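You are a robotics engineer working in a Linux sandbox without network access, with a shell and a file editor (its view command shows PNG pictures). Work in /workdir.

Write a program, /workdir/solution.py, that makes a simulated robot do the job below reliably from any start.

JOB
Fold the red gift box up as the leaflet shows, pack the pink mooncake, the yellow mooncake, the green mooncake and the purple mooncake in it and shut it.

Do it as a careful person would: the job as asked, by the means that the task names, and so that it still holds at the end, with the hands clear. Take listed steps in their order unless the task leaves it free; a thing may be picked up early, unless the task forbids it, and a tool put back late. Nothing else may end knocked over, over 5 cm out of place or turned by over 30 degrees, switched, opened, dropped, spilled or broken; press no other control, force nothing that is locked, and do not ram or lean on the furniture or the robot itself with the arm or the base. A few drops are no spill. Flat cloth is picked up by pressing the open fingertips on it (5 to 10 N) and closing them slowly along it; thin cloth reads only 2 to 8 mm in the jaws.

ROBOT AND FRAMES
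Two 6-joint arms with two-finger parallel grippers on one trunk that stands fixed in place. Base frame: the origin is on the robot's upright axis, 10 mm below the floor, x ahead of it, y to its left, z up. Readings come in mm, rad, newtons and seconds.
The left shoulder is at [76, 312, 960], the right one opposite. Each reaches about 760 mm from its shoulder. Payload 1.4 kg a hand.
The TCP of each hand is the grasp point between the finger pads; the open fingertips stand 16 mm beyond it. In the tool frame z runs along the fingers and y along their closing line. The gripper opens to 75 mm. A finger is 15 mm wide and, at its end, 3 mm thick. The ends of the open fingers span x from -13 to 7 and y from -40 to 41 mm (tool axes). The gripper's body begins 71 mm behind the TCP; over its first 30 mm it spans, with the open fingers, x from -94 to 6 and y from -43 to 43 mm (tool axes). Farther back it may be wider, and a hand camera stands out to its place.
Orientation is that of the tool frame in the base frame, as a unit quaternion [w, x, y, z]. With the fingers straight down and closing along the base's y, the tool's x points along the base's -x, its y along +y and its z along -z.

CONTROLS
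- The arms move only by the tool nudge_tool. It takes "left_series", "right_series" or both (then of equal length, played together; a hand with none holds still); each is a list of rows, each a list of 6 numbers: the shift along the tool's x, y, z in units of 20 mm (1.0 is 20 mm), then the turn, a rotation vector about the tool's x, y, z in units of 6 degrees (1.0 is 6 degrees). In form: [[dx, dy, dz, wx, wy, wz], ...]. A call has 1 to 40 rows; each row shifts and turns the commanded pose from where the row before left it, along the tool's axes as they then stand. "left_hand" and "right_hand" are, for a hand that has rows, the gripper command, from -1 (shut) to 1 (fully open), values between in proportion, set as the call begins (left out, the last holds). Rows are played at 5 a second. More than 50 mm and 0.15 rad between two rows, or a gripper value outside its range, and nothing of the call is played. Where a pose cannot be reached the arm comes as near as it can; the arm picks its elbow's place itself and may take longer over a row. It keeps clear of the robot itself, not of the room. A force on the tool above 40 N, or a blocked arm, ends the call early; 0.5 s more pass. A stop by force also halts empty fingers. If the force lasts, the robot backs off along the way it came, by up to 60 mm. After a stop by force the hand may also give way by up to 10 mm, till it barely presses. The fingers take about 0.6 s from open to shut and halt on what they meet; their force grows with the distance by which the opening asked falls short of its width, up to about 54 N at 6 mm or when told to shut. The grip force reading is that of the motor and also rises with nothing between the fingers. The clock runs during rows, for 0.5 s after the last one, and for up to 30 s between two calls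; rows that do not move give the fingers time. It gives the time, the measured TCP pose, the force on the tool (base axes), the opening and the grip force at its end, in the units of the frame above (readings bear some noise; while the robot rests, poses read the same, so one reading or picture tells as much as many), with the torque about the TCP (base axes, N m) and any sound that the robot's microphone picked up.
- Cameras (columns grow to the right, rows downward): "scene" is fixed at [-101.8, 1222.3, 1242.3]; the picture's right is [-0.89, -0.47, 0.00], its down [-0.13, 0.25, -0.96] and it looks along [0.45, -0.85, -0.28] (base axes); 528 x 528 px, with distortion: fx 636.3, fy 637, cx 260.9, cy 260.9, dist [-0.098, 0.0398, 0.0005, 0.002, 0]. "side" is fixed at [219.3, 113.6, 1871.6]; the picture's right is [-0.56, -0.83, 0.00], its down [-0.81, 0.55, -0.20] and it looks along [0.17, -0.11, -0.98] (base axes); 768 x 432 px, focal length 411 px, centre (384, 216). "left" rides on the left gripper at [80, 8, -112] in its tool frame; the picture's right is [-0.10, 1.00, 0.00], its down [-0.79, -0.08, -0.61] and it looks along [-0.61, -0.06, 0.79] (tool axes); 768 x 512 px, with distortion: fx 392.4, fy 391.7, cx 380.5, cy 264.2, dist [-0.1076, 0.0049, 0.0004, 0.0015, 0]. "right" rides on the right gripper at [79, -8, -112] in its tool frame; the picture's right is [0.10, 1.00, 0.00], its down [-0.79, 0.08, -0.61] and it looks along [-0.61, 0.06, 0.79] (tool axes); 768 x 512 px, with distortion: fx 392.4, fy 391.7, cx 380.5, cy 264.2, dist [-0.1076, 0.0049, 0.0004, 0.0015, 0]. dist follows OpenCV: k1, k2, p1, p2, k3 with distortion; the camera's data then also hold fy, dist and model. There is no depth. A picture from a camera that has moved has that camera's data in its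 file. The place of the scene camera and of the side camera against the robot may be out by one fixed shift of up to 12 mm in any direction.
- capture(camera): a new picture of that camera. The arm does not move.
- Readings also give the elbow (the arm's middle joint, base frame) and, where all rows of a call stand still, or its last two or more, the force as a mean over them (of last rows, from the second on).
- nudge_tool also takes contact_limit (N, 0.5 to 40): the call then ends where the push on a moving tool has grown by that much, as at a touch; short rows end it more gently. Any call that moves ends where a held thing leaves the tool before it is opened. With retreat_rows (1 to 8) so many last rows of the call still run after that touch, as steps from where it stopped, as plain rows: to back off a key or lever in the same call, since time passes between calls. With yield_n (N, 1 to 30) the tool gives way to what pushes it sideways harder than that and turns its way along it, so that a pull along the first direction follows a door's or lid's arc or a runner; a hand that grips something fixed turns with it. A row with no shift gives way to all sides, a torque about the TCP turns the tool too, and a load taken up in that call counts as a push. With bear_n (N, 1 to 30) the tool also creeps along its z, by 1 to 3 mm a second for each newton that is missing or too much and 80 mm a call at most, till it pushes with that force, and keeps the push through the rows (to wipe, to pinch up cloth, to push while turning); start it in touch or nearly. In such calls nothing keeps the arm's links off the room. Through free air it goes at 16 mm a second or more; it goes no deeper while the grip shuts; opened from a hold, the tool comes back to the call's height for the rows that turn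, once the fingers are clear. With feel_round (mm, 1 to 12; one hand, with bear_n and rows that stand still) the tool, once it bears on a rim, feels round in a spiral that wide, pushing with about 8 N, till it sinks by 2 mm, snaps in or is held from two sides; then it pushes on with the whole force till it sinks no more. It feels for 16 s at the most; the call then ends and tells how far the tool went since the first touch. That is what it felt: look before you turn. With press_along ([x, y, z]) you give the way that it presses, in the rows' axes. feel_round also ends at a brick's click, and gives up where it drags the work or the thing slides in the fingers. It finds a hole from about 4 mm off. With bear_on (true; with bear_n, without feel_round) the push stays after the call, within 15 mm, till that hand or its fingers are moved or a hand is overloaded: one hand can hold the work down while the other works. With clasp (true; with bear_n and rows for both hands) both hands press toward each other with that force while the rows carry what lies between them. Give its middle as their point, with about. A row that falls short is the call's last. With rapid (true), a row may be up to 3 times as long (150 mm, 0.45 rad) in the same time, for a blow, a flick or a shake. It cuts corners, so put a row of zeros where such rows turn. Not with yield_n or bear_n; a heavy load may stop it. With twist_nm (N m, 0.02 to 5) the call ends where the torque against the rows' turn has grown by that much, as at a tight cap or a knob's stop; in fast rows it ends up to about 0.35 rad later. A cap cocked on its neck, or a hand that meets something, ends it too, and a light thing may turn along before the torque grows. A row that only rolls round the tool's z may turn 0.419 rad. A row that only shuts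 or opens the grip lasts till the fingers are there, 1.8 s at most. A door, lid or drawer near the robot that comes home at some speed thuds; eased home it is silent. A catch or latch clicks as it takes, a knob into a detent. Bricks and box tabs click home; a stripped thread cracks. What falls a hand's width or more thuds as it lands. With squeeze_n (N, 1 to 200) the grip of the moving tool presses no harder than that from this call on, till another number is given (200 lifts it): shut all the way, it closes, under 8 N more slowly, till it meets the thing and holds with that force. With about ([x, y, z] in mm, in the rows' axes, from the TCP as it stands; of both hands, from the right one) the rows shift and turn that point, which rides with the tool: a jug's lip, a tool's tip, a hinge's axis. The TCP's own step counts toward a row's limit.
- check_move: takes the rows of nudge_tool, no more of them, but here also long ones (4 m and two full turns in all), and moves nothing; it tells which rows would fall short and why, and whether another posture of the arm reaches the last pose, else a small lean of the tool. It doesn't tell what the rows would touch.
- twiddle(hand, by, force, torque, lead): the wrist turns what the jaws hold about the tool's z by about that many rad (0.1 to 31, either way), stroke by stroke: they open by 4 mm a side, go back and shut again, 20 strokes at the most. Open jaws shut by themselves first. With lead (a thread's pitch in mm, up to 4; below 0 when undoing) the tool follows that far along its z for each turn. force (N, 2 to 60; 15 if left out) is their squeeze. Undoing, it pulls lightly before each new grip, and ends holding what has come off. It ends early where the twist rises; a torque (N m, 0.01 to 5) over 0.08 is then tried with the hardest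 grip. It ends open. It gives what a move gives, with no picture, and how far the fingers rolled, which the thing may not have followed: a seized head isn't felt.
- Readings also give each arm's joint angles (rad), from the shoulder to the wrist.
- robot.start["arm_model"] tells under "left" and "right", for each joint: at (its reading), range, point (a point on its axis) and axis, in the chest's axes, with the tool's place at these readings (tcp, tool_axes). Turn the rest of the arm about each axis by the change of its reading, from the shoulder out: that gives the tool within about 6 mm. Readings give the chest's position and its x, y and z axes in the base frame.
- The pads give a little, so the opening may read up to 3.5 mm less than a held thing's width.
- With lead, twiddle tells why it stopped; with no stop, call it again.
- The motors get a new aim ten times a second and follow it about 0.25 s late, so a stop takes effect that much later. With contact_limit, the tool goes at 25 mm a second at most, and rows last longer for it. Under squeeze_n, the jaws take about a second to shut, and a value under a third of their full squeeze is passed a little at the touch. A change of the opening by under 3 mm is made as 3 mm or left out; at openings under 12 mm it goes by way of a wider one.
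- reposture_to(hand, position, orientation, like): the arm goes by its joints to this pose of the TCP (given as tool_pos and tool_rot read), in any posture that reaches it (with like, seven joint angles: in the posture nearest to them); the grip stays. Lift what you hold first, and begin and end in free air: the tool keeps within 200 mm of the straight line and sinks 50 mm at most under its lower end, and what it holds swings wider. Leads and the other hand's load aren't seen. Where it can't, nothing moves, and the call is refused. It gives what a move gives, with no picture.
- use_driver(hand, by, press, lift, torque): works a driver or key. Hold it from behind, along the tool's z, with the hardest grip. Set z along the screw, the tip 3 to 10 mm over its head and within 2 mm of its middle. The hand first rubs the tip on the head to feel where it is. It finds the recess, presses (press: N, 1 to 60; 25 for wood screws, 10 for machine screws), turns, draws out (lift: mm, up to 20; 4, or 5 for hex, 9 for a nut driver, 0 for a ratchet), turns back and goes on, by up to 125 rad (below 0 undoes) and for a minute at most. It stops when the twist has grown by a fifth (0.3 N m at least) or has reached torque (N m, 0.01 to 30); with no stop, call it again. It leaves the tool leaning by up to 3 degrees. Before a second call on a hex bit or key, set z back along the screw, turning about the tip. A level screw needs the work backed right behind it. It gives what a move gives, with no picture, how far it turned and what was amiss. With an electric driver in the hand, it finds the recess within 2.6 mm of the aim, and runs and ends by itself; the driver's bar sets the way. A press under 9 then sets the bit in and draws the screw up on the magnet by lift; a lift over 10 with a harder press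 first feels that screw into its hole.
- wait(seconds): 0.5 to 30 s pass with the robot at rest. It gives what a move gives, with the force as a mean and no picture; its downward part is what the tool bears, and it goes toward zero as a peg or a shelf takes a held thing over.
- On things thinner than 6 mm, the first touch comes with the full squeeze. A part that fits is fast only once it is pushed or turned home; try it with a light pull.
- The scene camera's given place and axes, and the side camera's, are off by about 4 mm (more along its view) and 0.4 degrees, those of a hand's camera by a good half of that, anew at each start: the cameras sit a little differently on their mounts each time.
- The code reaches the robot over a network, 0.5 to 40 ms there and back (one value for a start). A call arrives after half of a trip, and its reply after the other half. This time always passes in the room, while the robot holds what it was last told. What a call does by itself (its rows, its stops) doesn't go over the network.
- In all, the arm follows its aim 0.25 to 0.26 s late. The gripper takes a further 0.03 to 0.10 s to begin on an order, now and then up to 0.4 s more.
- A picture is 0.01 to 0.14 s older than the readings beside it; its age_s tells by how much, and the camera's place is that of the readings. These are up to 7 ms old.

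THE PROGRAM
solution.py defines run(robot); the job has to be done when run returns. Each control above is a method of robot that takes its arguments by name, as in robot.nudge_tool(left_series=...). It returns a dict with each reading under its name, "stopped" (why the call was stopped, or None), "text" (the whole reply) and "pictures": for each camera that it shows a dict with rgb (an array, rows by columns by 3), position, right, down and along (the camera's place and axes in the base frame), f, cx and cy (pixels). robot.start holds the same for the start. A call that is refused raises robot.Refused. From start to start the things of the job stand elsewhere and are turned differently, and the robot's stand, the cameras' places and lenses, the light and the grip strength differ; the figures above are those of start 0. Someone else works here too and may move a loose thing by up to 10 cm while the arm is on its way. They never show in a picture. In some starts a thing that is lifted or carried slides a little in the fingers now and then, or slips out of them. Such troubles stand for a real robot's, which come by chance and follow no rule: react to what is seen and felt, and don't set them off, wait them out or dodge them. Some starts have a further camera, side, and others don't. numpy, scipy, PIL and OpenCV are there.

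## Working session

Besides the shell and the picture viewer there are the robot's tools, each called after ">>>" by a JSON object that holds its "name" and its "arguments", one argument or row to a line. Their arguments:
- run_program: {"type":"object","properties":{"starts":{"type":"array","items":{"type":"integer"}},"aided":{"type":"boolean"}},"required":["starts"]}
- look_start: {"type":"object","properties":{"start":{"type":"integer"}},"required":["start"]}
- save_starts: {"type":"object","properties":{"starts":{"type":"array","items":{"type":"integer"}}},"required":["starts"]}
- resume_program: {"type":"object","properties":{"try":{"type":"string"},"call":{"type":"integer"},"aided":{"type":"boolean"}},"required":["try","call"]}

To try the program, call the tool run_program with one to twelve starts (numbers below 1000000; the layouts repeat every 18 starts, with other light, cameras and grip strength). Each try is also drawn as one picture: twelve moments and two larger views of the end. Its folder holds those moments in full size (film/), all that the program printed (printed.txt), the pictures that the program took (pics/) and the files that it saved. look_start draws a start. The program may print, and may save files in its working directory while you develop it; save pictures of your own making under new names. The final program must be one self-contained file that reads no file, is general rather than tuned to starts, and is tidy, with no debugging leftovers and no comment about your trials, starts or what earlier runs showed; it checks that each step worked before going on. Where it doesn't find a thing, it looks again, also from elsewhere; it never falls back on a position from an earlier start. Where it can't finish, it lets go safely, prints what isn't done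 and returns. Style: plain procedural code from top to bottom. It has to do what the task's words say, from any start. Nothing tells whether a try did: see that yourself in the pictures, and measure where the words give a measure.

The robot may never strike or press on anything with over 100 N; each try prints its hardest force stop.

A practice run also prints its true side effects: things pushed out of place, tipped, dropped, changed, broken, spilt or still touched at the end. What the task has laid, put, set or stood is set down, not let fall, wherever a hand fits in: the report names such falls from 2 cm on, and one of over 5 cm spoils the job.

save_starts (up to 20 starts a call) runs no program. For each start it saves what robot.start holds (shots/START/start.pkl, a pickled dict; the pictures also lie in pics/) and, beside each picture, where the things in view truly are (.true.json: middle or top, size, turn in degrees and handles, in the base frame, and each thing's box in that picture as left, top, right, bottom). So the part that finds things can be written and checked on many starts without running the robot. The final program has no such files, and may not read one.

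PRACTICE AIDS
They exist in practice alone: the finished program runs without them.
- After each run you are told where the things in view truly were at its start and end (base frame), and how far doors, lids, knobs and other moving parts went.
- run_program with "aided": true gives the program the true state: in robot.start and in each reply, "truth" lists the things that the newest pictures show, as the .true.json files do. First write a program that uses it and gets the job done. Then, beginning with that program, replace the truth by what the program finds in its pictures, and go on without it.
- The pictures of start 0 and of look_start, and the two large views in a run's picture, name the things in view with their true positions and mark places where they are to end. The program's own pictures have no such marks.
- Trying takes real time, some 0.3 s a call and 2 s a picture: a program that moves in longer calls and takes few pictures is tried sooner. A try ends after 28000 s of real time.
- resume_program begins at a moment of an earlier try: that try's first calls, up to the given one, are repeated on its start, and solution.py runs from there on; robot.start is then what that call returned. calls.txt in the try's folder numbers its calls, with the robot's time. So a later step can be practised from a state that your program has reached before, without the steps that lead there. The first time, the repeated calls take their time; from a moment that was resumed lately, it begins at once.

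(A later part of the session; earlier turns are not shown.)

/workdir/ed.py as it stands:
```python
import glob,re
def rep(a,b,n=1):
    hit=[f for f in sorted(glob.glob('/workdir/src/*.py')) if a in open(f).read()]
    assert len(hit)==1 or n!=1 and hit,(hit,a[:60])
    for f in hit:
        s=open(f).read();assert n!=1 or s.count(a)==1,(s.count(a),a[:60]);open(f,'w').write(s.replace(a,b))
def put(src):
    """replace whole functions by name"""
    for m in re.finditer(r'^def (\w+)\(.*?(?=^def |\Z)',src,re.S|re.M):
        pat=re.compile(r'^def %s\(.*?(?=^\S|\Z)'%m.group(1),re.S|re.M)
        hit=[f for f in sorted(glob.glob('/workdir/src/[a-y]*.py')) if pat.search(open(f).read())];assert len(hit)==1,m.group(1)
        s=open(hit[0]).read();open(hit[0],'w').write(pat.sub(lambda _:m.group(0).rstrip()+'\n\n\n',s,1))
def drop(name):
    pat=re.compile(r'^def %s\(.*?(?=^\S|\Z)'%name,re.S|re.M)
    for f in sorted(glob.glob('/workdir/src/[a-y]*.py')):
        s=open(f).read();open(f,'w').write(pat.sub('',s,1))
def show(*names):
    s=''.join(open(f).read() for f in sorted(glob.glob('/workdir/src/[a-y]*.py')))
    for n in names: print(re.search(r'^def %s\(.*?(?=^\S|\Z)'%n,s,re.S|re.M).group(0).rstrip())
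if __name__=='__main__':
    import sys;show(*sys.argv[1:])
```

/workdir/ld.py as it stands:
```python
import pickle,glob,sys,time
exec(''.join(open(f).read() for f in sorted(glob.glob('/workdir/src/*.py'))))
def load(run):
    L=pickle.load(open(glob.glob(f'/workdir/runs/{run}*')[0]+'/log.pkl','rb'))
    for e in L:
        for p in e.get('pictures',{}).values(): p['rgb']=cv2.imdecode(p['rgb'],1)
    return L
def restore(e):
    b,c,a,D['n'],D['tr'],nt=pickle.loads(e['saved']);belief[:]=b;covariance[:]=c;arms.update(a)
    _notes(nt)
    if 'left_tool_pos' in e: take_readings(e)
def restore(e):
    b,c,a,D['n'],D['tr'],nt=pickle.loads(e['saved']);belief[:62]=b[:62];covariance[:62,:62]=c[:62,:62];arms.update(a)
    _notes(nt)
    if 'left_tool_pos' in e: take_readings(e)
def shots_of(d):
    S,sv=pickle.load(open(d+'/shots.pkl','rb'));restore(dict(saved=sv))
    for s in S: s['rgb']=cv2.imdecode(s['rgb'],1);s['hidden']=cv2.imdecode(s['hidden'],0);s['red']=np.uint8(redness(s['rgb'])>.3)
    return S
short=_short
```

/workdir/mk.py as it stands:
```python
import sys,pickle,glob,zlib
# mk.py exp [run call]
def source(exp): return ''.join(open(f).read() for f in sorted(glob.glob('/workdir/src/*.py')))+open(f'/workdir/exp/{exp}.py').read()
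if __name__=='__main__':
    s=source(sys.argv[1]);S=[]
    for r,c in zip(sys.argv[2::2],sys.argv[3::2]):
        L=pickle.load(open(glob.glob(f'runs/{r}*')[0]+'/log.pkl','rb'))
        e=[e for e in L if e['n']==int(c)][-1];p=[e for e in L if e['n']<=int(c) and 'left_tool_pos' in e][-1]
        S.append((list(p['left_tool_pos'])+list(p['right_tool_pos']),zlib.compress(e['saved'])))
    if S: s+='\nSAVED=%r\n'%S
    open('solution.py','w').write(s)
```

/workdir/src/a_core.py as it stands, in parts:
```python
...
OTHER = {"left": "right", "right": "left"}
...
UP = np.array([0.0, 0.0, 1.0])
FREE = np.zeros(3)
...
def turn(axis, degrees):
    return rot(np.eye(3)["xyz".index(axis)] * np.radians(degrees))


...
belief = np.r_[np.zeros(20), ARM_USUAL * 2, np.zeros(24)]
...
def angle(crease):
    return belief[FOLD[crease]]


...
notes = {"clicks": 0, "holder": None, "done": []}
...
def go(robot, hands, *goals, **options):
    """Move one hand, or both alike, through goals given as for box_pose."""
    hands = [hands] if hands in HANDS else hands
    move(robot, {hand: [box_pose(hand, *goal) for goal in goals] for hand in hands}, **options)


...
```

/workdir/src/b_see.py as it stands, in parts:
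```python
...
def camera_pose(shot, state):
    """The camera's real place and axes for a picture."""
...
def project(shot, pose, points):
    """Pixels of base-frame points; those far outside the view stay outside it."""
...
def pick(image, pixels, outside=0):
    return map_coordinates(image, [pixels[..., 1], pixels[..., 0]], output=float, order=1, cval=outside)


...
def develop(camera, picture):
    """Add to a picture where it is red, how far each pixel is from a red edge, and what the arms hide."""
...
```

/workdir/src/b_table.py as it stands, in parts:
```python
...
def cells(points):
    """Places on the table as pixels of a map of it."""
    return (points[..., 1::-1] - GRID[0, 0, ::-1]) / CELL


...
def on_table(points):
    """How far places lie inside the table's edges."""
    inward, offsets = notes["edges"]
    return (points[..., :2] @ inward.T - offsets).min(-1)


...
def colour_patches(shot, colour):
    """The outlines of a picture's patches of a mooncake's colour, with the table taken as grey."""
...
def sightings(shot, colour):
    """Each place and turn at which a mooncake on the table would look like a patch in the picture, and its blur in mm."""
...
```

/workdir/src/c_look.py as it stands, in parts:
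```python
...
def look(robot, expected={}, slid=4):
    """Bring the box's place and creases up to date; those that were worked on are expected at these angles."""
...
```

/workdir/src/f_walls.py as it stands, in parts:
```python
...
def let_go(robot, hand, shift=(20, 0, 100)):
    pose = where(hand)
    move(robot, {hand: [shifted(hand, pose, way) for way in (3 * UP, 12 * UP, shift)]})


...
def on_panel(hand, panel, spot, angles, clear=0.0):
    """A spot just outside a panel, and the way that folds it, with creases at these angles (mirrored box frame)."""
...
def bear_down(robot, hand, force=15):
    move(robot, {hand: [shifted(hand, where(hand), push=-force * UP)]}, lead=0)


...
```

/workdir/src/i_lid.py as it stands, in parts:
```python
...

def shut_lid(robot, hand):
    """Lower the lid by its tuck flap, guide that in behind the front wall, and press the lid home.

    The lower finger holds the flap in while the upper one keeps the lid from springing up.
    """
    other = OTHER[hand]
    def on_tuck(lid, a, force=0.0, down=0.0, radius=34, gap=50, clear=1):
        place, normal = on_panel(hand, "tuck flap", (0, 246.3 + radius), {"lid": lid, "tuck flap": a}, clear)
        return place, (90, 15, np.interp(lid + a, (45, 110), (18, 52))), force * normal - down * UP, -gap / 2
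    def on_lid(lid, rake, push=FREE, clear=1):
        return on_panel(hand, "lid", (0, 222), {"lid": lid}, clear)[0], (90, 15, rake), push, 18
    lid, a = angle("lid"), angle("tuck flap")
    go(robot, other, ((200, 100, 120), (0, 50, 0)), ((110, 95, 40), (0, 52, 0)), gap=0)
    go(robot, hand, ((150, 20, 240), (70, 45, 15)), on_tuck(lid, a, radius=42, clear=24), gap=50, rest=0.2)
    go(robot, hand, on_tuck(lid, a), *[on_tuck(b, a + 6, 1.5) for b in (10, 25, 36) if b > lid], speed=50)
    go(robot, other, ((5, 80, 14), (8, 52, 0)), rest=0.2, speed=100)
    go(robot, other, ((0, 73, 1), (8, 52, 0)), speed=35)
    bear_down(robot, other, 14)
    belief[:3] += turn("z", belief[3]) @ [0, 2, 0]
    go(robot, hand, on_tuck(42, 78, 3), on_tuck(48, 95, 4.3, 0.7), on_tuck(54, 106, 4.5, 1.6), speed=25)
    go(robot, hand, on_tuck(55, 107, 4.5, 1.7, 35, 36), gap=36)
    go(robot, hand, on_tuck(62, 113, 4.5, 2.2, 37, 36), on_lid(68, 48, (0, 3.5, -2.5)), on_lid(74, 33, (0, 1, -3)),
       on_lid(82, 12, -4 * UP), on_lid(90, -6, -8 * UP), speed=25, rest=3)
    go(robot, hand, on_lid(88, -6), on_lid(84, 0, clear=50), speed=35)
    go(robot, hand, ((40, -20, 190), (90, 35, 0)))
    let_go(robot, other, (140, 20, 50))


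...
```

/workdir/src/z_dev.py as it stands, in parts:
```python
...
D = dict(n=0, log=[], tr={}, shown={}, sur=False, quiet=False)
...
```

```bash
cd /workdir && cat > t.py <<'E'
from ed import *
put('''def shut_lid(robot, hand):
    """Lower the lid by its tuck flap, guide that in behind the front wall, and press the lid home.

    The lower finger holds the flap in while the upper one keeps the lid from springing up.
    """
    other, lid, tuck = OTHER[hand], angle("lid"), angle("tuck flap")
    def on_tuck(a, b, force=0.0, down=0.0, radius=34, gap=50, clear=1):
        a = max(a, lid)
        place, normal = on_panel(hand, "tuck flap", (0, 246.3 + radius), {"lid": a, "tuck flap": b}, clear)
        return place, (90, 15, np.interp(a + b, (45, 110), (18, 52))), force * normal - down * UP + (lid > 40) * min(force, 1.7) * UP, -gap / 2
    def on_lid(a, rake, push=FREE, clear=1):
        return on_panel(hand, "lid", (0, 222), {"lid": a}, clear)[0], (90, 15, rake), push, 18
    go(robot, other, ((200, 100, 120), (0, 50, 0)), ((110, 95, 40), (0, 52, 0)), gap=0)
    go(robot, hand, ((150, 20, 240), (70, 45, 15)), on_tuck(lid, tuck, radius=42, clear=24), gap=50, rest=0.2)
    go(robot, hand, on_tuck(lid, tuck, radius=34 + lid / 8), *[on_tuck(a, tuck + 6, 1.5) for a in (10, 25, 36) if a > lid], speed=50)
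    go(robot, other, ((5, 80, 14), (8, 52, 0)), rest=0.2, speed=100)
    go(robot, other, ((0, 73, 1), (8, 52, 0)), speed=35)
    bear_down(robot, other, 14)
    belief[:3] += turn("z", belief[3]) @ [0, 2, 0]
    go(robot, hand, on_tuck(42, 78, 3), on_tuck(48, 95, 4.3, 0.7), on_tuck(54, 106, 4.5, 1.6), speed=25)
    go(robot, hand, on_tuck(55, 107, 4.5, 1.7, 35, 36), gap=36)
    go(robot, hand, on_tuck(62, 113, 4.5, 2.2, 37, 36), on_lid(68, 48, (0, 3.5, -2.5)), on_lid(74, 33, (0, 1, -3)),
       on_lid(82, 12, -4 * UP), on_lid(90, -6, -8 * UP), speed=25, rest=3)
    go(robot, hand, on_lid(88, -6), on_lid(84, 0, clear=50), speed=35)
    go(robot, hand, ((40, -20, 190), (90, 35, 0)))
    let_go(robot, other, (140, 20, 50))
''')
E
python3 t.py; python3 mk.py a 080_start23 525
```

```text
Traceback (most recent call last):
  File "/workdir/mk.py", line 8, in <module>
    e=[e for e in L if e['n']==int(c)][-1];p=[e for e in L if e['n']<=int(c) and 'left_tool_pos' in e][-1]
      ~~~~~~~~~~~~~~~~~~~~~~~~~~~~~~~~^^^^
IndexError: list index out of range
```

>>> {"name": "resume_program", "arguments": {
  "try": "080_start23",
  "call": 524,
  "aided": true
}}

```text
start 23: the program ran to its end; ended at 948 s after 29 calls; force stops 0; side effects: none; picture: runs/082_start23/film.png
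truly, at the start (base frame, mm): red gift box middle [434.0, -126.0, 737.0], turned 14.0 degrees; pink mooncake middle [453.0, -355.0, 747.0], turned -56.0 degrees; red gift box inside top [433.0, -122.0, 738.0], turned 14.0 degrees; yellow mooncake middle [325.0, -306.0, 747.0], turned -94.0 degrees; green mooncake middle [618.0, 198.0, 747.0], turned -134.0 degrees; purple mooncake middle [615.0, 21.0, 747.0], turned -7.0 degrees; red gift box left front ear middle [346.0, -242.0, 737.0], turned to -0.0 degrees (shut 90.0, open 0.0); red gift box left wall top middle [289.0, -162.0, 737.0], turned to 0.0 degrees (shut 90.0, open 0.0); red gift box left inner wall middle [258.0, -170.0, 737.0], turned to 0.0 degrees (shut 90.0, open 0.0); red gift box left outer wall middle [320.0, -154.0, 737.0], turned to 0.0 degrees (shut 90.0, open 0.0); red gift box front wall middle [456.0, -216.0, 737.0], turned to 0.0 degrees (shut 90.0, open 0.0); red gift box left back ear middle [302.0, -64.0, 737.0], turned to 0.0 degrees (shut 90.0, open 0.0); red gift box back wall middle [412.0, -36.0, 737.0], turned to -0.0 degrees (shut 90.0, open 0.0); red gift box tuck flap middle [369.0, 138.0, 737.0], turned to -0.0 degrees (shut 90.0, open 0.0); red gift box right front ear middle [566.0, -188.0, 737.0], turned to -0.0 degrees (shut 90.0, open 0.0); red gift box left lid wing middle [294.0, 31.0, 737.0], turned to 0.0 degrees (shut 90.0, open 0.0)
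truly, at the end (base frame, mm): red gift box middle [434.0, -13.0, 737.0], turned -86.0 degrees; pink mooncake middle [467.0, -41.0, 750.0], turned -80.0 degrees; red gift box inside top [438.0, -12.0, 738.0], turned -86.0 degrees; yellow mooncake middle [417.0, -47.0, 750.0], turned -76.0 degrees; green mooncake middle [466.0, 19.0, 750.0], turned -88.0 degrees; purple mooncake middle [410.0, 14.0, 750.0], turned 0.0 degrees; red gift box tuck flap middle [368.0, -17.0, 862.0], turned to 40.9 degrees (shut 90.0, open 0.0); red gift box lid middle [445.0, -12.0, 830.0], turned to 54.4 degrees (shut 90.0, open 0.0); red gift box right lid wing middle [437.0, -87.0, 813.0], turned to 97.5 degrees (shut 90.0, open 0.0); red gift box right wall top middle [440.0, -98.0, 795.0], turned to 80.4 degrees (shut 90.0, open 0.0); red gift box right inner wall middle [440.0, -94.0, 767.0], turned to 98.8 degrees (shut 90.0, open 0.0); red gift box right outer wall middle [440.0, -101.0, 766.0], turned to 89.6 degrees (shut 90.0, open 0.0); red gift box left lid wing middle [426.0, 61.0, 813.0], turned to 97.4 degrees (shut 90.0, open 0.0); red gift box front wall middle [370.0, -17.0, 765.0], turned to 91.0 degrees (shut 90.0, open 0.0); red gift box left wall top middle [428.0, 72.0, 795.0], turned to 80.2 degrees (shut 90.0, open 0.0); red gift box back wall middle [497.0, -8.0, 766.0], turned to 91.3 degrees (shut 90.0, open 0.0)
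truly, parts that move: red gift box left front ear turns from 90 (shut) to 0 (open) degrees: -0 at the start, -0 to 89.6 on the way, 89.6 at the end; red gift box left wall top turns from 90 (shut) to 0 (open) degrees: 0 at the start, 0 to 80.2 on the way, 80.2 at the end; red gift box left inner wall turns from 90 (shut) to 0 (open) degrees: 0 at the start, 0 to 99 on the way, 99 at the end; red gift box left outer wall turns from 90 (shut) to 0 (open) degrees: 0 at the start, 0 to 89.6 on the way, 89.6 at the end; red gift box front wall turns from 90 (shut) to 0 (open) degrees: 0 at the start, 0 to 91.2 on the way, 91 at the end; red gift box left back ear turns from 90 (shut) to 0 (open) degrees: 0 at the start, 0 to 0 on the way, 0 at the end; red gift box back wall turns from 90 (shut) to 0 (open) degrees: -0 at the start, -0 to 91.3 on the way, 91.3 at the end; red gift box tuck flap turns from 90 (shut) to 0 (open) degrees: -0 at the start, -0 to 94.5 on the way, 40.9 at the end
```

```bash
cd /workdir; ./o | tail -22 | cut -c1-130
```

```text
504 move r(3 27 206)e(5 -9 -14)F(-1 1 0)g50.1/0   
505 move r(4 -7 190)e(6 -7 -14)F(-3 2 0)g50.1/0   
506 move r(4 -29 173)e(6 -6 -14)F(-3 1 0)g50.1/0   
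507 shut_li l(5 80 14)e(58 93 49)F(1 -3 1)   
508 shut_li l(0 73 1)e(56 89 48)F(1 0 1)   
509 bear_do l(56 162 48)e(88 38 -47)F(0 -5 1)   
510 move r(5 -38 151)e(5 -1 -13)F(1 0 2)g50.1/0 L=60 TF=48  
511 move r(5 -37 131)e(5 1 -10)F(0 -1 2)g50.1/0 GM=453,18,750/-87 L=68 PM=398,12,750/1 PM=455,-41,750/-79 RGB=421,-14,737/-85 YM=4
512 move r(5 -36 116)e(3 4 -6)F(0 -2 3)g50.1/0 GM=463,19,750/-88 L=74 PM=407,13,750/0 PM=464,-41,750/-80 RGB=430,-13,737/-86 YM=41
513 shut_li r(4 -41 108)e(3 8 -3)F(-1 1 2)g36.2/0   
514 move r(4 -41 91)e(3 6 -2)F(0 -1 3)g36.2/0 GM=466,19,750/-88 L=81 PM=410,13,750/0 PM=467,-41,750/-80 RGB=433,-13,737/-86 YM=417
515 move r(-3 -43 82)e(4 8 -2)F(2 -1 1)g36.0/0 L=84  
516 move r(-2 -49 76)e(1 5 -5)F(0 -1 -2)g36.2/0 L=82  
517 move r(-1 -54 68)e(0 6 -5)F(1 -1 1)g36.2/1 L=87  
518 move r(1 -55 60)e(0 5 5)F(2 -3 11)g35.8/0 TF=37  
519 move r(1 -55 63)e(0 5 2)F(0 0 1)g36.2/0   
520 move r(0 -51 117)e(-1 6 -2)F(0 0 -2)g36.2/0 L=63 TF=41  
521 shut_li r(40 -20 190)e(7 7 -7)F(0 0 -1)g36.2/0 L=54  
   SOUND ['left hand out of reach, approached as far as the arm can: row 9 (row 9: the arm is stretched; short by 20.0 mm and 0.01
524 let_go l(330 247 41)e(0 0 0)F(-1 -3 1)LIM-0.15   
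UNFINISHED a hand could not get to where it was sent
END t=948 BL=750,-150,868/-99 BW=91 FW=91 GM=466,19,750/-88 L=54 LBE=90 LFE=90 LIW=99 LLW=97 LOW=90 LWT=80 PM=410,14,750/0 PM=467,
```

```bash
cd /workdir && python3 mk.py a 080_start23 524
```

```text
(no output)
```

>>> {"name": "resume_program", "arguments": {
  "try": "080_start23",
  "call": 524,
  "aided": true
}}

```text
start 23: the program ran to its end; ended at 948 s after 30 calls; force stops 0; side effects: none; picture: runs/083_start23/film.png
truly, at the start (base frame, mm): red gift box middle [434.0, -126.0, 737.0], turned 14.0 degrees; pink mooncake middle [453.0, -355.0, 747.0], turned -56.0 degrees; red gift box inside top [433.0, -122.0, 738.0], turned 14.0 degrees; yellow mooncake middle [325.0, -306.0, 747.0], turned -94.0 degrees; green mooncake middle [618.0, 198.0, 747.0], turned -134.0 degrees; purple mooncake middle [615.0, 21.0, 747.0], turned -7.0 degrees; red gift box left front ear middle [346.0, -242.0, 737.0], turned to -0.0 degrees (shut 90.0, open 0.0); red gift box left wall top middle [289.0, -162.0, 737.0], turned to 0.0 degrees (shut 90.0, open 0.0); red gift box left inner wall middle [258.0, -170.0, 737.0], turned to 0.0 degrees (shut 90.0, open 0.0); red gift box left outer wall middle [320.0, -154.0, 737.0], turned to 0.0 degrees (shut 90.0, open 0.0); red gift box front wall middle [456.0, -216.0, 737.0], turned to 0.0 degrees (shut 90.0, open 0.0); red gift box left back ear middle [302.0, -64.0, 737.0], turned to 0.0 degrees (shut 90.0, open 0.0); red gift box back wall middle [412.0, -36.0, 737.0], turned to -0.0 degrees (shut 90.0, open 0.0); red gift box tuck flap middle [369.0, 138.0, 737.0], turned to -0.0 degrees (shut 90.0, open 0.0); red gift box right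 front ear middle [566.0, -188.0, 737.0], turned to -0.0 degrees (shut 90.0, open 0.0); red gift box left lid wing middle [294.0, 31.0, 737.0], turned to 0.0 degrees (shut 90.0, open 0.0)
truly, at the end (base frame, mm): red gift box middle [417.0, -16.0, 737.0], turned -82.0 degrees; pink mooncake middle [452.0, -42.0, 750.0], turned -76.0 degrees; yellow mooncake middle [402.0, -51.0, 750.0], turned -72.0 degrees; green mooncake middle [448.0, 18.0, 750.0], turned -84.0 degrees; purple mooncake middle [393.0, 8.0, 750.0], turned 4.0 degrees; red gift box right lid wing middle [425.0, -90.0, 813.0], turned to 97.5 degrees (shut 90.0, open 0.0); red gift box right wall top middle [429.0, -101.0, 795.0], turned to 80.4 degrees (shut 90.0, open 0.0); red gift box left lid wing middle [404.0, 57.0, 813.0], turned to 97.4 degrees (shut 90.0, open 0.0); red gift box left wall top middle [405.0, 68.0, 795.0], turned to 80.2 degrees (shut 90.0, open 0.0); red gift box right outer wall middle [429.0, -104.0, 766.0], turned to 89.6 degrees (shut 90.0, open 0.0); red gift box left outer wall middle [404.0, 71.0, 766.0], turned to 89.6 degrees (shut 90.0, open 0.0); red gift box left inner wall middle [405.0, 64.0, 767.0], turned to 99.0 degrees (shut 90.0, open 0.0); red gift box left front ear middle [370.0, 63.0, 764.0], turned to 89.6 degrees (shut 90.0, open 0.0); red gift box tuck flap middle [352.0, -26.0, 862.0], turned to 42.1 degrees (shut 90.0, open 0.0); red gift box lid middle [428.0, -15.0, 830.0], turned to 54.3 degrees (shut 90.0, open 0.0); red gift box back wall middle [479.0, -7.0, 766.0], turned to 91.2 degrees (shut 90.0, open 0.0)
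truly, parts that move: red gift box left front ear turns from 90 (shut) to 0 (open) degrees: -0 at the start, -0 to 89.6 on the way, 89.6 at the end; red gift box left wall top turns from 90 (shut) to 0 (open) degrees: 0 at the start, 0 to 80.2 on the way, 80.2 at the end; red gift box left inner wall turns from 90 (shut) to 0 (open) degrees: 0 at the start, 0 to 99 on the way, 99 at the end; red gift box left outer wall turns from 90 (shut) to 0 (open) degrees: 0 at the start, 0 to 89.6 on the way, 89.6 at the end; red gift box front wall turns from 90 (shut) to 0 (open) degrees: 0 at the start, 0 to 91 on the way, 90.9 at the end; red gift box left back ear turns from 90 (shut) to 0 (open) degrees: 0 at the start, 0 to 0 on the way, 0 at the end; red gift box back wall turns from 90 (shut) to 0 (open) degrees: -0 at the start, -0 to 91.3 on the way, 91.2 at the end; red gift box tuck flap turns from 90 (shut) to 0 (open) degrees: -0 at the start, -0 to 50.1 on the way, 42.1 at the end
```

```bash
cd /workdir && ./o | tail -23 | cut -c1-110
```

```text
532 move r(3 34 210)e(1 -2 -4)F(-2 3 0)g50.1/0   
533 move r(3 30 207)e(4 -12 -14)F(-3 2 1)g50.1/0   
534 move r(4 -5 191)e(4 -11 -13)F(-2 2 1)g50.1/0   
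535 move r(4 -27 174)e(5 -10 -12)F(-2 1 0)g50.1/0   
536 shut_li l(5 80 14)e(-3 1 2)F(2 -2 1)   
537 shut_li l(0 73 1)e(-2 1 1)F(0 -1 1)   
538 bear_do l(-1 73 2)e(4 1 -9)F(-1 2 12)   
539 move r(5 -36 153)e(6 -8 -14)F(0 -1 2)g50.1/0 L=58 TF=48  
540 move r(5 -36 133)e(6 -5 -12)F(0 -1 3)g50.1/0 L=68 TF=50  
541 move r(5 -35 118)e(7 -4 -8)F(-1 -3 3)g50.1/0 L=75  
542 shut_li r(4 -40 110)e(10 -2 -9)F(1 -2 4)g36.2/1 GM=449,17,750/-84 L=77 PM=394,8,750/4 PM=453,-43,750/-77 R
543 move r(4 -40 93)e(11 -4 -8)F(1 -4 3)g36.2/1 L=85  
544 move r(-3 -41 83)e(15 -2 -3)F(3 -5 5)g36.2/0 L=87 TF=46  
545 move r(-2 -48 77)e(11 5 -2)F(1 0 1)g36.0/0 TF=42  
546 move r(-1 -53 69)e(5 0 -7)F(2 -2 1)g36.2/0 TF=46  
547 move r(1 -54 61)e(5 -1 3)F(1 -3 10)g36.0/0 TF=38  
548 move r(1 -54 65)e(5 -2 1)F(2 -1 0)g36.2/0 TF=40  
549 move r(0 -50 118)e(2 0 -4)F(1 0 -2)g36.2/0 L=61 TF=42  
550 shut_li r(40 -20 190)e(5 2 -3)F(0 -1 -2)g36.2/0 L=54  
551 let_go l(142 92 42)e(-1 5 -5)F(0 0 -1)   
552 stand_b l(244 27 185)e(-1 3 -1)F(1 2 1) r(245 -8 185)e(0 -2 0)F(-2 -3 -2)   
554 LOOK (85 69) e(-2.4 0.1 0.2) L=54+0 TF=42-2 LWT=80-21 LBE=90-11 RWT=80-9 RFE=90-11 RBE=90-11
END t=0 BL=750,-150,868/-99 BW=91 FW=91 GM=448,18,750/-84 L=54 LBE=90 LFE=90 LIW=99 LLW=97 LOW=90 LWT=80 PM=39
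```

```bash
cd /workdir && cat > exp/b.py <<'E'
def main(robot):
    D['split']=['shut_lid']
    look(robot, {"lid": 90, "tuck flap": 90}); shut_lid(robot,'right'); look(robot, {"lid": 90, "tuck flap": 90})
E
python3 mk.py b 080_start23 524
```

```text
(no output)
```

>>> {"name": "resume_program", "arguments": {
  "try": "080_start23",
  "call": 524,
  "aided": true
}}

```text
start 23: the program ran to its end; ended at 945 s after 27 calls; force stops 0; side effects: none; picture: runs/084_start23/film.png
truly, at the start (base frame, mm): red gift box middle [434.0, -126.0, 737.0], turned 14.0 degrees; pink mooncake middle [453.0, -355.0, 747.0], turned -56.0 degrees; red gift box inside top [433.0, -122.0, 738.0], turned 14.0 degrees; yellow mooncake middle [325.0, -306.0, 747.0], turned -94.0 degrees; green mooncake middle [618.0, 198.0, 747.0], turned -134.0 degrees; purple mooncake middle [615.0, 21.0, 747.0], turned -7.0 degrees; red gift box left front ear middle [346.0, -242.0, 737.0], turned to -0.0 degrees (shut 90.0, open 0.0); red gift box left wall top middle [289.0, -162.0, 737.0], turned to 0.0 degrees (shut 90.0, open 0.0); red gift box left inner wall middle [258.0, -170.0, 737.0], turned to 0.0 degrees (shut 90.0, open 0.0); red gift box left outer wall middle [320.0, -154.0, 737.0], turned to 0.0 degrees (shut 90.0, open 0.0); red gift box front wall middle [456.0, -216.0, 737.0], turned to 0.0 degrees (shut 90.0, open 0.0); red gift box left back ear middle [302.0, -64.0, 737.0], turned to 0.0 degrees (shut 90.0, open 0.0); red gift box back wall middle [412.0, -36.0, 737.0], turned to -0.0 degrees (shut 90.0, open 0.0); red gift box tuck flap middle [369.0, 138.0, 737.0], turned to -0.0 degrees (shut 90.0, open 0.0); red gift box right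 front ear middle [566.0, -188.0, 737.0], turned to -0.0 degrees (shut 90.0, open 0.0); red gift box left lid wing middle [294.0, 31.0, 737.0], turned to 0.0 degrees (shut 90.0, open 0.0)
truly, at the end (base frame, mm): red gift box middle [415.0, -16.0, 737.0], turned -82.0 degrees; red gift box right wall top middle [426.0, -100.0, 795.0], turned to 80.4 degrees (shut 90.0, open 0.0); red gift box left wall top middle [404.0, 69.0, 795.0], turned to 80.2 degrees (shut 90.0, open 0.0); red gift box right outer wall middle [426.0, -103.0, 766.0], turned to 89.6 degrees (shut 90.0, open 0.0); red gift box left outer wall middle [403.0, 72.0, 766.0], turned to 89.6 degrees (shut 90.0, open 0.0); red gift box right inner wall middle [425.0, -96.0, 767.0], turned to 98.8 degrees (shut 90.0, open 0.0); red gift box left inner wall middle [404.0, 65.0, 767.0], turned to 99.0 degrees (shut 90.0, open 0.0); red gift box left lid wing middle [405.0, 58.0, 771.0], turned to 97.4 degrees (shut 90.0, open 0.0); red gift box lid middle [416.0, -16.0, 792.0], turned to 91.4 degrees (shut 90.0, open 0.0); red gift box back wall middle [478.0, -7.0, 766.0], turned to 90.8 degrees (shut 90.0, open 0.0); red gift box front wall middle [351.0, -24.0, 765.0], turned to 89.6 degrees (shut 90.0, open 0.0); red gift box tuck flap middle [354.0, -24.0, 764.0], turned to 88.2 degrees (shut 90.0, open 0.0); box leaflet middle [751.0, -149.0, 868.0], turned -99.0 degrees
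truly, parts that move: red gift box left front ear turns from 90 (shut) to 0 (open) degrees: -0 at the start, -0 to 89.6 on the way, 89.6 at the end; red gift box left wall top turns from 90 (shut) to 0 (open) degrees: 0 at the start, 0 to 80.2 on the way, 80.2 at the end; red gift box left inner wall turns from 90 (shut) to 0 (open) degrees: 0 at the start, 0 to 99 on the way, 99 at the end; red gift box left outer wall turns from 90 (shut) to 0 (open) degrees: 0 at the start, 0 to 89.6 on the way, 89.6 at the end; red gift box front wall turns from 90 (shut) to 0 (open) degrees: 0 at the start, 0 to 90.9 on the way, 89.6 at the end; red gift box left back ear turns from 90 (shut) to 0 (open) degrees: 0 at the start, 0 to 0 on the way, 0 at the end; red gift box back wall turns from 90 (shut) to 0 (open) degrees: -0 at the start, -0 to 91.3 on the way, 90.8 at the end; red gift box tuck flap turns from 90 (shut) to 0 (open) degrees: -0 at the start, -0 to 113.5 on the way, 88.2 at the end
```

```bash
cd /workdir && ./o | tail -20 | cut -c1-110
```

```text
532 shut_li r(5 -59 148)e(1 -3 -1)F(-1 0 2)g50.1/0   
533 shut_li l(5 80 14)e(-3 0 2)F(1 -2 1)   
534 shut_li l(0 73 1)e(-3 1 2)F(0 0 1)   
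535 bear_do l(-3 74 3)e(3 -1 -10)F(-1 -1 10)   
536 move r(5 -47 130)e(2 -4 -4)F(-1 -2 2)g50.1/0 L=57 TF=71  
537 move r(5 -40 123)e(3 -4 -4)F(2 -5 1)g50.2/1 TF=89  
538 move r(5 -34 119)e(3 -6 -5)F(2 -7 3)g50.2/0 L=61 TF=98  
539 shut_li r(4 -39 111)e(2 0 -1)F(0 -3 3)g36.3/1 L=55 TF=106  
540 move r(4 -39 94)e(2 1 2)F(1 -3 3)g36.5/2 L=61 TF=114  
541 move r(-3 -41 84)e(6 -4 -7)F(2 -4 1)g36.5/2 L=73 TF=104  
542 move r(-2 -47 78)e(4 1 -4)F(0 1 0)g36.2/1 L=76 TF=100  
543 move r(-1 -53 70)e(2 3 -4)F(2 -1 2)g36.2/1 L=84 TF=95  
544 move r(1 -54 62)e(2 2 -4)F(1 -2 7)g36.0/0 L=91 TF=88  
545 move r(1 -54 65)e(3 -1 -6)F(0 -1 -1)g36.2/0   
546 move r(0 -49 119)e(2 -2 -4)F(0 0 -1)g36.2/0   
547 shut_li r(40 -20 190)e(6 3 -5)F(1 1 0)g36.2/0   
548 let_go l(141 91 42)e(0 8 -5)F(0 0 -2) GM=446,18,750/-84 PM=450,-41,750/-77 RGB=415,-16,737/-82  
549 stand_b l(243 30 185)e(-2 2 -1)F(0 2 1) r(245 -10 185)e(1 -3 -2)F(-2 -3 -1)   
551 LOOK (90 79) e(-2.0 0.5 -0.2) L=91-3 TF=88+2 LWT=80-21 LBE=90-11 RWT=80-9 RFE=90-11 RBE=90-11
END t=0 BL=750,-150,868/-99 BW=91 FW=90 GM=446,18,750/-84 L=91 LBE=90 LFE=90 LIW=99 LLW=97 LOW=90 LWT=80 PM=39
```

```bash
cd /workdir && awk '$1>=405 && $1<=432' runs/079_start28/out.txt | cut -c1-150; echo; awk '$1>=405 && $1<=432' runs/079_start32/out.txt | grep -E "set_win|grip" | cut -c1-120
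```

```text
406 LOOK (40 100 100) e(0.7 0.5 0.9) LWT=80-10 LBE=90-8 RWT=80-12 RFE=90-7
407 twist_f l(137 91 152)e(3 -3 3)F(0 2 0)g40.0/0   
408 twist_f l(108 86 133)e(2 -3 4)F(0 3 0)g40.0/0   
409 grip l (0, 25, 1.2) (109 73 137) g2.2/28 L=-4 
410 twist_f l(72 28 132)e(-2 1 5)F(3 -1 1)g2.2/28 GM=422,44,763/-89 L=6 LLW=101 PM=368,45,763/1 PM=425,-18,763/-178 RGB=395,12,749/-89 YM=366,-23,763/
411 twist_f l(94 36 135)e(1 -1 4)F(-1 0 -2)g2.2/28 L=3 LLW=59  
412 grip l (25,) (94 33 136) g25.3/0 L=-1 LLW=56 
413 twist_f l(200 -20 180)e(3 9 3)F(-1 -2 0)g25.3/0   
414 stand_b l(244 21 185)e(0 -2 1)F(-2 -2 -1)   
417 LOOK (92 100 88) e(-0.7 0.5 0.3) L=-1+1 LWT=80-10 LBE=90-8 LLW=56-3 RWT=80-11 RFE=90-7
418 set_win l(120 59 122)e(1 -9 -3)F(0 -1 1)g46.2/0   
419 set_win l(54 58 122)e(9 3 1)F(8 -1 2)g46.2/0 GM=430,35,763/-93 L=-5 LLW=99 PM=377,40,763/-4 PM=428,-27,763/177 RGB=401,5,749/-93 YM=369,-28,763/17
420 grip l (0, 12, 3) (64 68 123) g0.0/41 GM=432,32,763/-94 L=4 LLW=94 PM=429,-30,763/177 RGB=402,2,749/-94 
421 set_win l(54 36 122)e(2 0 -3)F(1 3 -1) GM=428,34,763/-92 L=2 LLW=60 PM=374,38,763/-2 RGB=399,3,749/-92  
422 set_win l(220 30 150)e(-3 2 0)F(0 0 -2) BW=91  
423 stand_b l(244 18 185)e(1 -4 2)F(0 0 -1)   
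426 LOOK (55 100 97) e(1.1 0.0 1.1) L=2+0 LWT=80-10 LBE=90-8 LLW=60+25 RWT=80-11 RFE=90-7
427 clasp l(44 -63 70)e(2 -2 1)F(0 1 1)g44.5/0   
428 clasp l(42 -64 30)e(5 -5 1)F(0 2 1)g44.5/0   
429 clasp l(42 -64 30)e(2 -2 2)F(0 -1 1)g20.6/0   
430 grip l (0, 25) (44 -65 31) g2.7/28  
431 clasp r(49 -67 26)e(-2 2 -1)F(-2 3 -2)g2.6/24   
432 clasp r(49 -67 26)e(2 -3 -1)F(-1 1 -1)g45.0/0 PM=428,-28,763/180 YM=376,-28,763/-177  

406 set_win l(120 59 122)e(0 -2 -6)F(1 -1 1)g45.9/0   
407 set_win l(54 58 122)e(-2 0 0)F(3 -2 1)g45.9/0 LLW=130  
408 grip l (0, 12, 3) (50 60 123) g6.1/22 L=0 LLW=172 
409 set_win l(54 36 122)e(-1 -1 -4)F(-2 2 -2) L=-4 LLW=98  
410 set_win l(220 30 150)e(-5 4 1)F(0 0 -2)   
418 grip l (0, 25) (41 -64 29) g2.7/25  
429 grip r (0, 25, 1.2) (106 55 135) g2.4/24 L=-1 RLW=17 
432 grip r (25,) (94 31 133) g25.5/0 L=-1 RLW=55 
```

```bash
cd /workdir && tail -12 runs/079_start29/out.txt | cut -c1-420; echo; tail -22 runs/079_start31/out.txt | cut -c1-170
```

```text
392 grip r (54,) (30 -25 9) g53.5/0  
393 lay_in r(32 -28 42)e(1 0 -3)F(1 -1 -1)g53.5/0   
394 lay_in r(200 -20 120)e(-3 2 0)F(0 2 0)g53.5/0   
395 stand_b l(245 14 185)e(2 -1 1)F(0 -1 0) r(245 5 185)e(0 -1 -3)F(-2 -3 -2)   
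399 LOOK (78 45 100 100) e(-0.6 0.3 -0.1) LWT=80-9 RWT=81-9 RFE=90-9 RBE=90-6
400 pack l(260 0 150)e(-1 0 1)F(1 3 1)   
401 take_ca l(418 -145 78)e(0 -4 -3)F(0 1 2)g70.0/0   
   spot green [ 1.3  0.3 -0.3]
   SOUND ["left hand out of reach, approached as far as the arm can: row 1 (row 1: the arm would meet the robot's body; short by 3.0 mm and 0.0 rad)"]
405 take_ca l(422 -147 70)e(0 0 0)F(-2 0 1)g70.0/0   
UNFINISHED a hand could not get to where it was sent
END t=704 BL=724,137,868/-83 BW=89 FW=89 GM=264,449,747/153 L=-15 LBE=90 LFE=90 LIW=99 LOW=90 LWT=80 PM=392,368,747/-93 PM=431,-19,750/-88 RBE=90 RFE=90 RGB=401,9,737/-89 RIW=98 RLW=16 ROW=90 RWT=81 YM=375,-21,750/0

291 inner_w r(81 5 57)e(0 4 0)F(1 1 3)g52.2/0 RIW=11 RWT=83  
292 inner_w r(86 5 20)e(-12 7 7)F(0 -1 2)g52.4/0 RIW=36 RWT=99  
293 grip r (26,) (78 12 27) g27.2/1 RIW=55 
294 inner_w r(82 0 4)e(-6 12 14)F(2 -2 7)g24.8/3 RIW=60  
295 grip r (0, 45, 1.2) (78 11 18) g20.8/34 RIW=73 RWT=90 
296 grip r (0, 4, 1.2) (78 11 18) g21.2/8  
297 grip r (0, 45, 1.2) (78 11 18) g19.2/36 RIW=81 ROW=89 RWT=85 
298 grip r (0, 4, 1.2) (78 11 18) g19.6/8  
299 grip r (0, 45, 1.2) (78 11 18) g17.8/38 RIW=86 RWT=82 
300 grip r (0, 4, 1.2) (78 11 18) g18.0/7  
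301 grip r (0, 45, 1.2) (79 11 17) g16.4/38 RIW=91 RWT=78 
302 grip r (0, 4, 1.2) (79 11 17) g16.6/8  
303 grip r (0, 45, 1.2) (82 11 17) g10.0/38 RIW=109 RWT=70 
304 grip r (0, 4, 1.2) (82 11 17) g10.4/9  
305 inner_w r(85 24 12)e(-1 -8 0)F(1 -4 8)g10.4/5 ROW=90  
306 inner_w r(85 28 15)e(0 -12 -4)F(0 -5 14)g10.4/5   
307 inner_w r(85 32 19)e(0 -17 -8)F(-2 -6 26)g10.0/4   
308 inner_w r(85 35 21)e(3 -23 -15)F(-3 -6 29)g10.0/3   
309 inner_w r(85 38 24)e(5 -27 -19)F(-2 -5 37)g10.0/3   
312 inner_w r(84 17 11)e(0 0 0)F(-3 -3 7)g10.0/3   
UNFINISHED stopped in row 2 (right hand): the force on the tool passed its limit at 42 N (the readings are from after the stop); the commanded pose is now the measured on
END t=551 BW=87 FW=87 GM=675,253,752/8 L=-15 LBE=90 LFE=90 LIW=99 LOW=90 LWT=81 PM=391,-436,752/-80 PM=548,253,752/86 RBE=90 RFE=90 RGB=390,0,742/-90 RIW=110 RLW=16 ROW=9
```

```bash
cd /workdir && for r in 21 23 28 29 31 32 35; do echo "== $r"; grep -E "inner_w [lr]\((8[45] [23][0-9]|82 0)|SOUND.*click" runs/079_start$r/out.txt | sed 's/inner_w //; s/   SOUND//' | cut -c1-80; done
```

```text
== 21
239 l(82 0 4)e(-4 9 8)F(0 -1 3)g26.1/1 LIW=74 LWT=90  
242 l(85 24 12)e(0 -9 -1)F(1 -3 8)g8.7/38 FW=89 LIW=108 LWT=72 RGB=392,-1,755/-9
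243 l(85 28 15)e(0 -14 -5)F(0 -6 21)g8.7/38   
244 l(85 32 19)e(-1 -19 -10)F(-1 -6 28)g8.7/38   
245 l(85 35 21)e(3 -27 -19)F(-2 -3 27)g8.7/38   
246 l(85 38 24)e(3 -31 -22)F(-2 -2 33)g8.7/38   
262 l(82 0 4)e(2 2 1)F(1 -2 0)g25.5/0   
 ['heard: click, click']
== 23
306 l(82 0 4)e(-4 12 7)F(1 -1 3)g26.4/0 LIW=64 LWT=96  
 ['heard: click, click']
309 l(85 24 12)e(1 -6 -2)F(2 -4 8)g9.3/8 LIW=100 LWT=80  
338 r(82 0 4)e(-5 9 9)F(1 -1 2)g26.1/2 RIW=62 RWT=98  
 ['heard: click, click']
341 r(85 24 12)e(1 -10 -3)F(0 -3 6)g9.4/5 RIW=100 RWT=80  
== 28
261 l(82 0 4)e(-3 11 12)F(3 -2 4)g25.3/2 LIW=62  
266 l(85 24 12)e(2 -5 0)F(2 -2 5)g9.3/7 LIW=102 LWT=78 RGB=395,8,749/-91  
 ['heard: click, click']
267 l(85 28 15)e(2 -10 -6)F(-1 -2 15)g9.3/6 LIW=100 LWT=80  
296 r(82 0 4)e(-5 12 11)F(2 -2 5)g25.1/2 RIW=62  
303 r(85 24 12)e(0 -5 0)F(0 -4 8)g8.6/35 ROW=90  
304 r(85 28 15)e(-1 -10 -5)F(-1 -3 11)g8.6/34 RGB=395,12,749/-89  
305 r(85 32 19)e(-1 -16 -11)F(-2 -4 21)g8.6/34   
306 r(85 35 21)e(2 -23 -20)F(-3 -4 25)g8.6/34 RIW=108 RWT=72  
307 r(85 38 24)e(3 -27 -24)F(-4 -4 27)g8.6/34   
 ['heard: click, click']
== 29
313 l(82 0 4)e(-3 14 12)F(1 -2 4)g24.8/2 LIW=63  
 ['heard: click, click']
318 l(85 24 12)e(2 -6 -3)F(0 -2 3)g9.2/4 LIW=100 LWT=80  
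347 r(82 0 4)e(-6 10 11)F(3 -1 6)g26.1/2 RIW=60  
 ['heard: click, click']
352 r(85 24 12)e(-1 -9 -1)F(1 -4 7)g9.6/4 RIW=100 RWT=81  
== 31
253 l(82 0 4)e(-5 12 10)F(0 -1 3)g25.6/2 LIW=63  
260 l(85 24 12)e(0 -6 -1)F(1 -3 6)g8.6/39 LOW=90 RGB=390,-1,742/-91t1  
261 l(85 28 15)e(0 -10 -6)F(0 -1 10)g8.6/38   
262 l(85 32 19)e(1 -17 -11)F(-3 0 18)g8.6/38   
263 l(85 35 21)e(3 -24 -19)F(-4 -1 25)g8.6/38   
264 l(85 38 24)e(3 -28 -24)F(-3 1 31)g8.6/37 LIW=108 LWT=72  
 ['heard: click, click']
294 r(82 0 4)e(-6 12 14)F(2 -2 7)g24.8/3 RIW=60  
305 r(85 24 12)e(-1 -8 0)F(1 -4 8)g10.4/5 ROW=90  
306 r(85 28 15)e(0 -12 -4)F(0 -5 14)g10.4/5   
307 r(85 32 19)e(0 -17 -8)F(-2 -6 26)g10.0/4   
308 r(85 35 21)e(3 -23 -15)F(-3 -6 29)g10.0/3   
309 r(85 38 24)e(5 -27 -19)F(-2 -5 37)g10.0/3   
== 32
259 l(82 0 4)e(-4 11 8)F(1 -2 3)g26.2/1 LIW=63 LWT=98  
 ['heard: click, click']
264 l(85 24 12)e(1 -7 -2)F(1 -1 6)g9.3/7 LIW=101 LWT=80  
293 r(82 0 4)e(-4 11 12)F(2 -2 5)g24.8/2 RIW=61  
302 r(85 24 12)e(1 -4 0)F(1 -2 6)g9.3/7 RGB=401,7,735/-90 RIW=103 RWT=78  
 ['heard: click, click']
303 r(85 28 15)e(1 -9 -6)F(-2 -4 11)g9.4/7 RIW=100 RWT=80  
== 35
278 l(82 0 4)e(-4 11 9)F(1 -2 4)g26.6/2 LIW=63 LWT=98  
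 ['heard: click, click']
281 l(85 24 12)e(1 -7 -1)F(3 -4 8)g9.5/6 LIW=99 LOW=90 LWT=82  
312 r(82 0 4)e(-5 12 13)F(2 -2 6)g25.1/4 RIW=62  
 ['heard: click, click']
319 r(85 24 12)e(-1 -5 0)F(2 -3 8)g9.5/5 RIW=99 ROW=90 RWT=81  
```

```bash
cd /workdir && awk '$1>=352 && $1<=388 || /spot/' runs/079_start32/out.txt | tail -34 | cut -c1-150
```

```text
   spot pink [ 0.1  0.4 -0.3]
   spot yellow [ 1.   2.3 90. ]
352 take_ca l(248 152 78)e(-2 -1 0)F(1 -1 2)g70.5/0   
   spot green [-2.1  2.7  0.1]
354 take_ca l(248 178 7)e(-2 -2 0)F(-1 0 1)g70.5/0   
355 grip l (0, 4, 2.4) (245 177 7) g47.5/7 GM=579,255,746/-5 
356 lay_in l(240 0 55)e(0 -5 -2)F(0 2 -1)g47.5/7 GM=397,246,791/2t1  
357 lay_in l(32 30 42)e(1 -4 -2)F(0 -2 1)g47.5/7 GM=430,41,777/1t2  
358 lay_in l(32 30 8)e(-1 -3 4)F(1 -2 5)g47.5/7 GM=432,39,749/0  
359 grip l (54,) (30 29 7) g53.5/0  
360 lay_in l(32 26 42)e(-5 3 -1)F(0 0 -2)g53.5/0   
361 lay_in l(200 -20 120)e(-1 0 4)F(-1 1 0)g53.5/0   
362 stand_b l(245 14 185)e(-2 1 -2)F(-1 -3 -1) r(245 5 185)e(1 -1 0)F(-1 -3 -1)   
366 LOOK (52 67 100 100) e(1.2 0.9 -0.2) LWT=80-10 LBE=90-7 RWT=80-10 RFE=90-11 RBE=90-7
367 pack l(260 96 150)e(-3 -1 -1)F(0 -3 0)   
368 take_ca l(348 165 85)e(0 -2 0)F(0 -1 1)g70.0/0   
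   spot purple [ 4.9  0.9 12.9]
370 pack l(260 101 150)e(-2 1 -1)F(0 2 1)g70.0/0   
371 take_ca l(345 170 85)e(-1 1 1)F(0 1 1)g70.0/0   
   spot purple [ 0.6 -0.  -0.5]
373 take_ca l(351 187 8)e(-3 0 2)F(0 1 1)g70.0/0   
374 grip l (0, 4, 2.4) (348 188 10) g47.4/8 PM=587,359,746/108 
375 lay_in l(240 0 55)e(-3 -3 -2)F(-1 2 -1)g47.2/6 PM=396,244,782/91t4  
376 lay_in l(32 -24 42)e(4 -2 0)F(1 0 2)g47.2/6 GM=433,-39,749/6 PM=377,44,769/92t4 PM=443,-97,749/98 RGB=406,-73,735/-83 YM=386,-105,749/-84  
377 lay_in l(32 -24 8)e(3 -1 10)F(3 -1 7)g47.4/7 GM=435,-44,749/7 LWT=80 PM=379,44,746/92 PM=445,-102,749/99 RGB=408,-80,735/-82 YM=388,-112,749/-83  
378 grip l (54,) (35 -24 8) g54.3/0 GM=436,-50,749/8 PM=447,-108,749/100 RGB=410,-87,735/-80 YM=390,-118,749/-82 
379 lay_in l(32 -29 42)e(-1 5 0)F(0 0 -1)g54.3/0   
380 lay_in l(200 -20 120)e(-3 2 3)F(-1 2 0)g54.3/0   
381 stand_b l(245 14 185)e(-2 0 -2)F(-1 -2 0) r(245 6 185)e(1 -1 0)F(-1 -2 0)   
385 LOOK (56 78 100 96) e(1.3 1.4 -0.7) LWT=80-9 LBE=90-7 RWT=80-10 RFE=90-11 RBE=90-7
385 STEP folding the lid's flaps t=0 BL=797,-87,867/-95 BW=89 FW=89 GM=436,-50,749/8 L=-13 LBE=90 LFE=90 LIW=99 LOW=90 LWT=80 PM=379,44,746/92 PM=447,
386 clasp r(44 -64 70)e(0 -1 0)F(0 0 0)g45.1/0   
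387 clasp r(42 -65 30)e(0 -3 0)F(0 0 1)g45.1/0   
388 clasp r(42 -64 30)e(0 0 -1)F(0 -1 -1)g21.3/0   
```

```bash
cd /workdir && tail -22 runs/079_start19/out.txt | cut -c1-170; cat > t.py <<'E'
from ld import *
L=load('079_start19');ims=[]
for e in L:
    if e['n']>62 and e.get('pictures'):
        restore(e)
        for c,p in e['pictures'].items():
            s=develop(c,p);P=colour_patches(s,'green');px=project(s,camera_pose(s,belief),np.array([573,-287,belief[2]+14]))
            print(e['n'],c,px,[(q.mean(0).round(),cv2.contourArea(q)) for q in P],sightings(s,'green'))
            if c=='right' and len(ims)<2: ims.append(p['rgb'])
print(pick(notes['leaflet'],cells(np.array([[573,-287.]]))),on_table(np.array([573,-287.])))
cv2.imwrite('v/m.png',np.hstack(ims)[...,::-1])
E
python3 t.py | cut -c1-200
```

```text
   spot purple [-1.3 -0.7 -0.7]
50 take_ca r(-267 75 9)e(0 1 2)F(0 0 2)g70.0/0   
51 grip r (0, 4, 2.4) (-267 76 9) g47.6/7  
52 move_ca r(225 120 23)e(1 -3 0)F(-1 0 0)g47.6/8 PM=416,-523,774/148t1  
53 move_ca r(225 120 8)e(2 -1 2)F(-1 1 2)g47.6/8 PM=418,-524,761/148  
54 grip r (64,) (227 120 9) g64.6/0  
55 move_ca r(225 120 128)e(3 5 1)F(0 0 0)g64.6/0 BL=719,-532,882/-127  
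56 park r(158 -81 208)e(1 4 0)F(1 1 2)g64.6/0   
awkward ['green']
57 take_ca r(-184 257 78)e(-1 0 1)F(0 0 2)g70.4/0   
   spot green [-6.5 -2.5  0.7]
59 take_ca r(-181 280 7)e(0 1 1)F(0 0 1)g70.4/0   
60 grip r (0, 4, 2.4) (-181 280 6) g47.6/6  
63 move_ca r(66 217 41)e(0 0 0)F(0 0 -1)g19.0/30 GM=573,-287,764/163  
64 grip r (64,) (65 217 41) g64.3/0  
65 move_ca r(66 216 161)e(0 7 4)F(1 0 -1)g64.3/0   
66 look_ar l(542 -62 256)e(0 0 -2)F(-1 -2 -2) r(-27 13 256)e(-1 0 4)F(1 2 0)g64.3/0   
71 look_ar l(653 -129 227)e(0 -1 -3)F(-1 -2 -2) r(99 -19 227)e(1 -2 -1)F(-1 -2 -2)g64.3/0   
76 look_ar l(479 -74 287)e(-1 -1 -2)F(1 -3 -3) r(-83 -16 287)e(-1 1 -2)F(1 -2 -2)g64.3/0   
81 look_ar l(692 -206 208)e(3 -3 1)F(0 1 1) r(158 -81 208)e(2 -1 0)F(0 1 0)g64.3/0   
UNFINISHED the green mooncake was not found
END t=0 BL=719,-532,882/-127 GM=573,-287,764/163 PM=238,-540,761/10 PM=418,-524,761/148 RGB=333,-282,751/-99 YM=509,-553,761/121
67 left [  1.8 186.4] [(array([  8., 192.]), 266.0)] []
68 right [347.  121.7] [(array([762., 425.]), 81.5), (array([742., 428.]), 259.0), (array([343., 126.]), 1174.0)] []
69 scene [189.2 307.9] [(array([188., 307.]), 169.0), (array([508., 110.]), 181.5)] []
70 side [344.1 159.7] [] []
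72 left [-321.1  132.8] [] []
73 right [530.4 255.6] [(array([529., 264.]), 1150.5)] []
74 scene [189.2 307.9] [(array([187., 306.]), 181.5), (array([507., 108.]), 176.5)] []
75 side [344.1 159.7] [] []
77 left [265.1 333.7] [(array([268., 339.]), 324.0)] []
78 right [185.1 151.1] [(array([181., 154.]), 1460.0)] []
79 scene [189.2 307.9] [(array([188., 307.]), 173.0), (array([508., 108.]), 183.5)] []
80 side [344.1 159.7] [(array([343., 160.]), 90.5)] []
82 left [-16.9 378.7] [] []
83 right [460.2 375.3] [(array([448., 382.]), 289.0)] []
84 scene [189.2 307.9] [(array([188., 307.]), 172.0), (array([508., 112.]), 122.5)] []
85 side [344.1 159.7] [] []
[0.] 315.19022660231917
```

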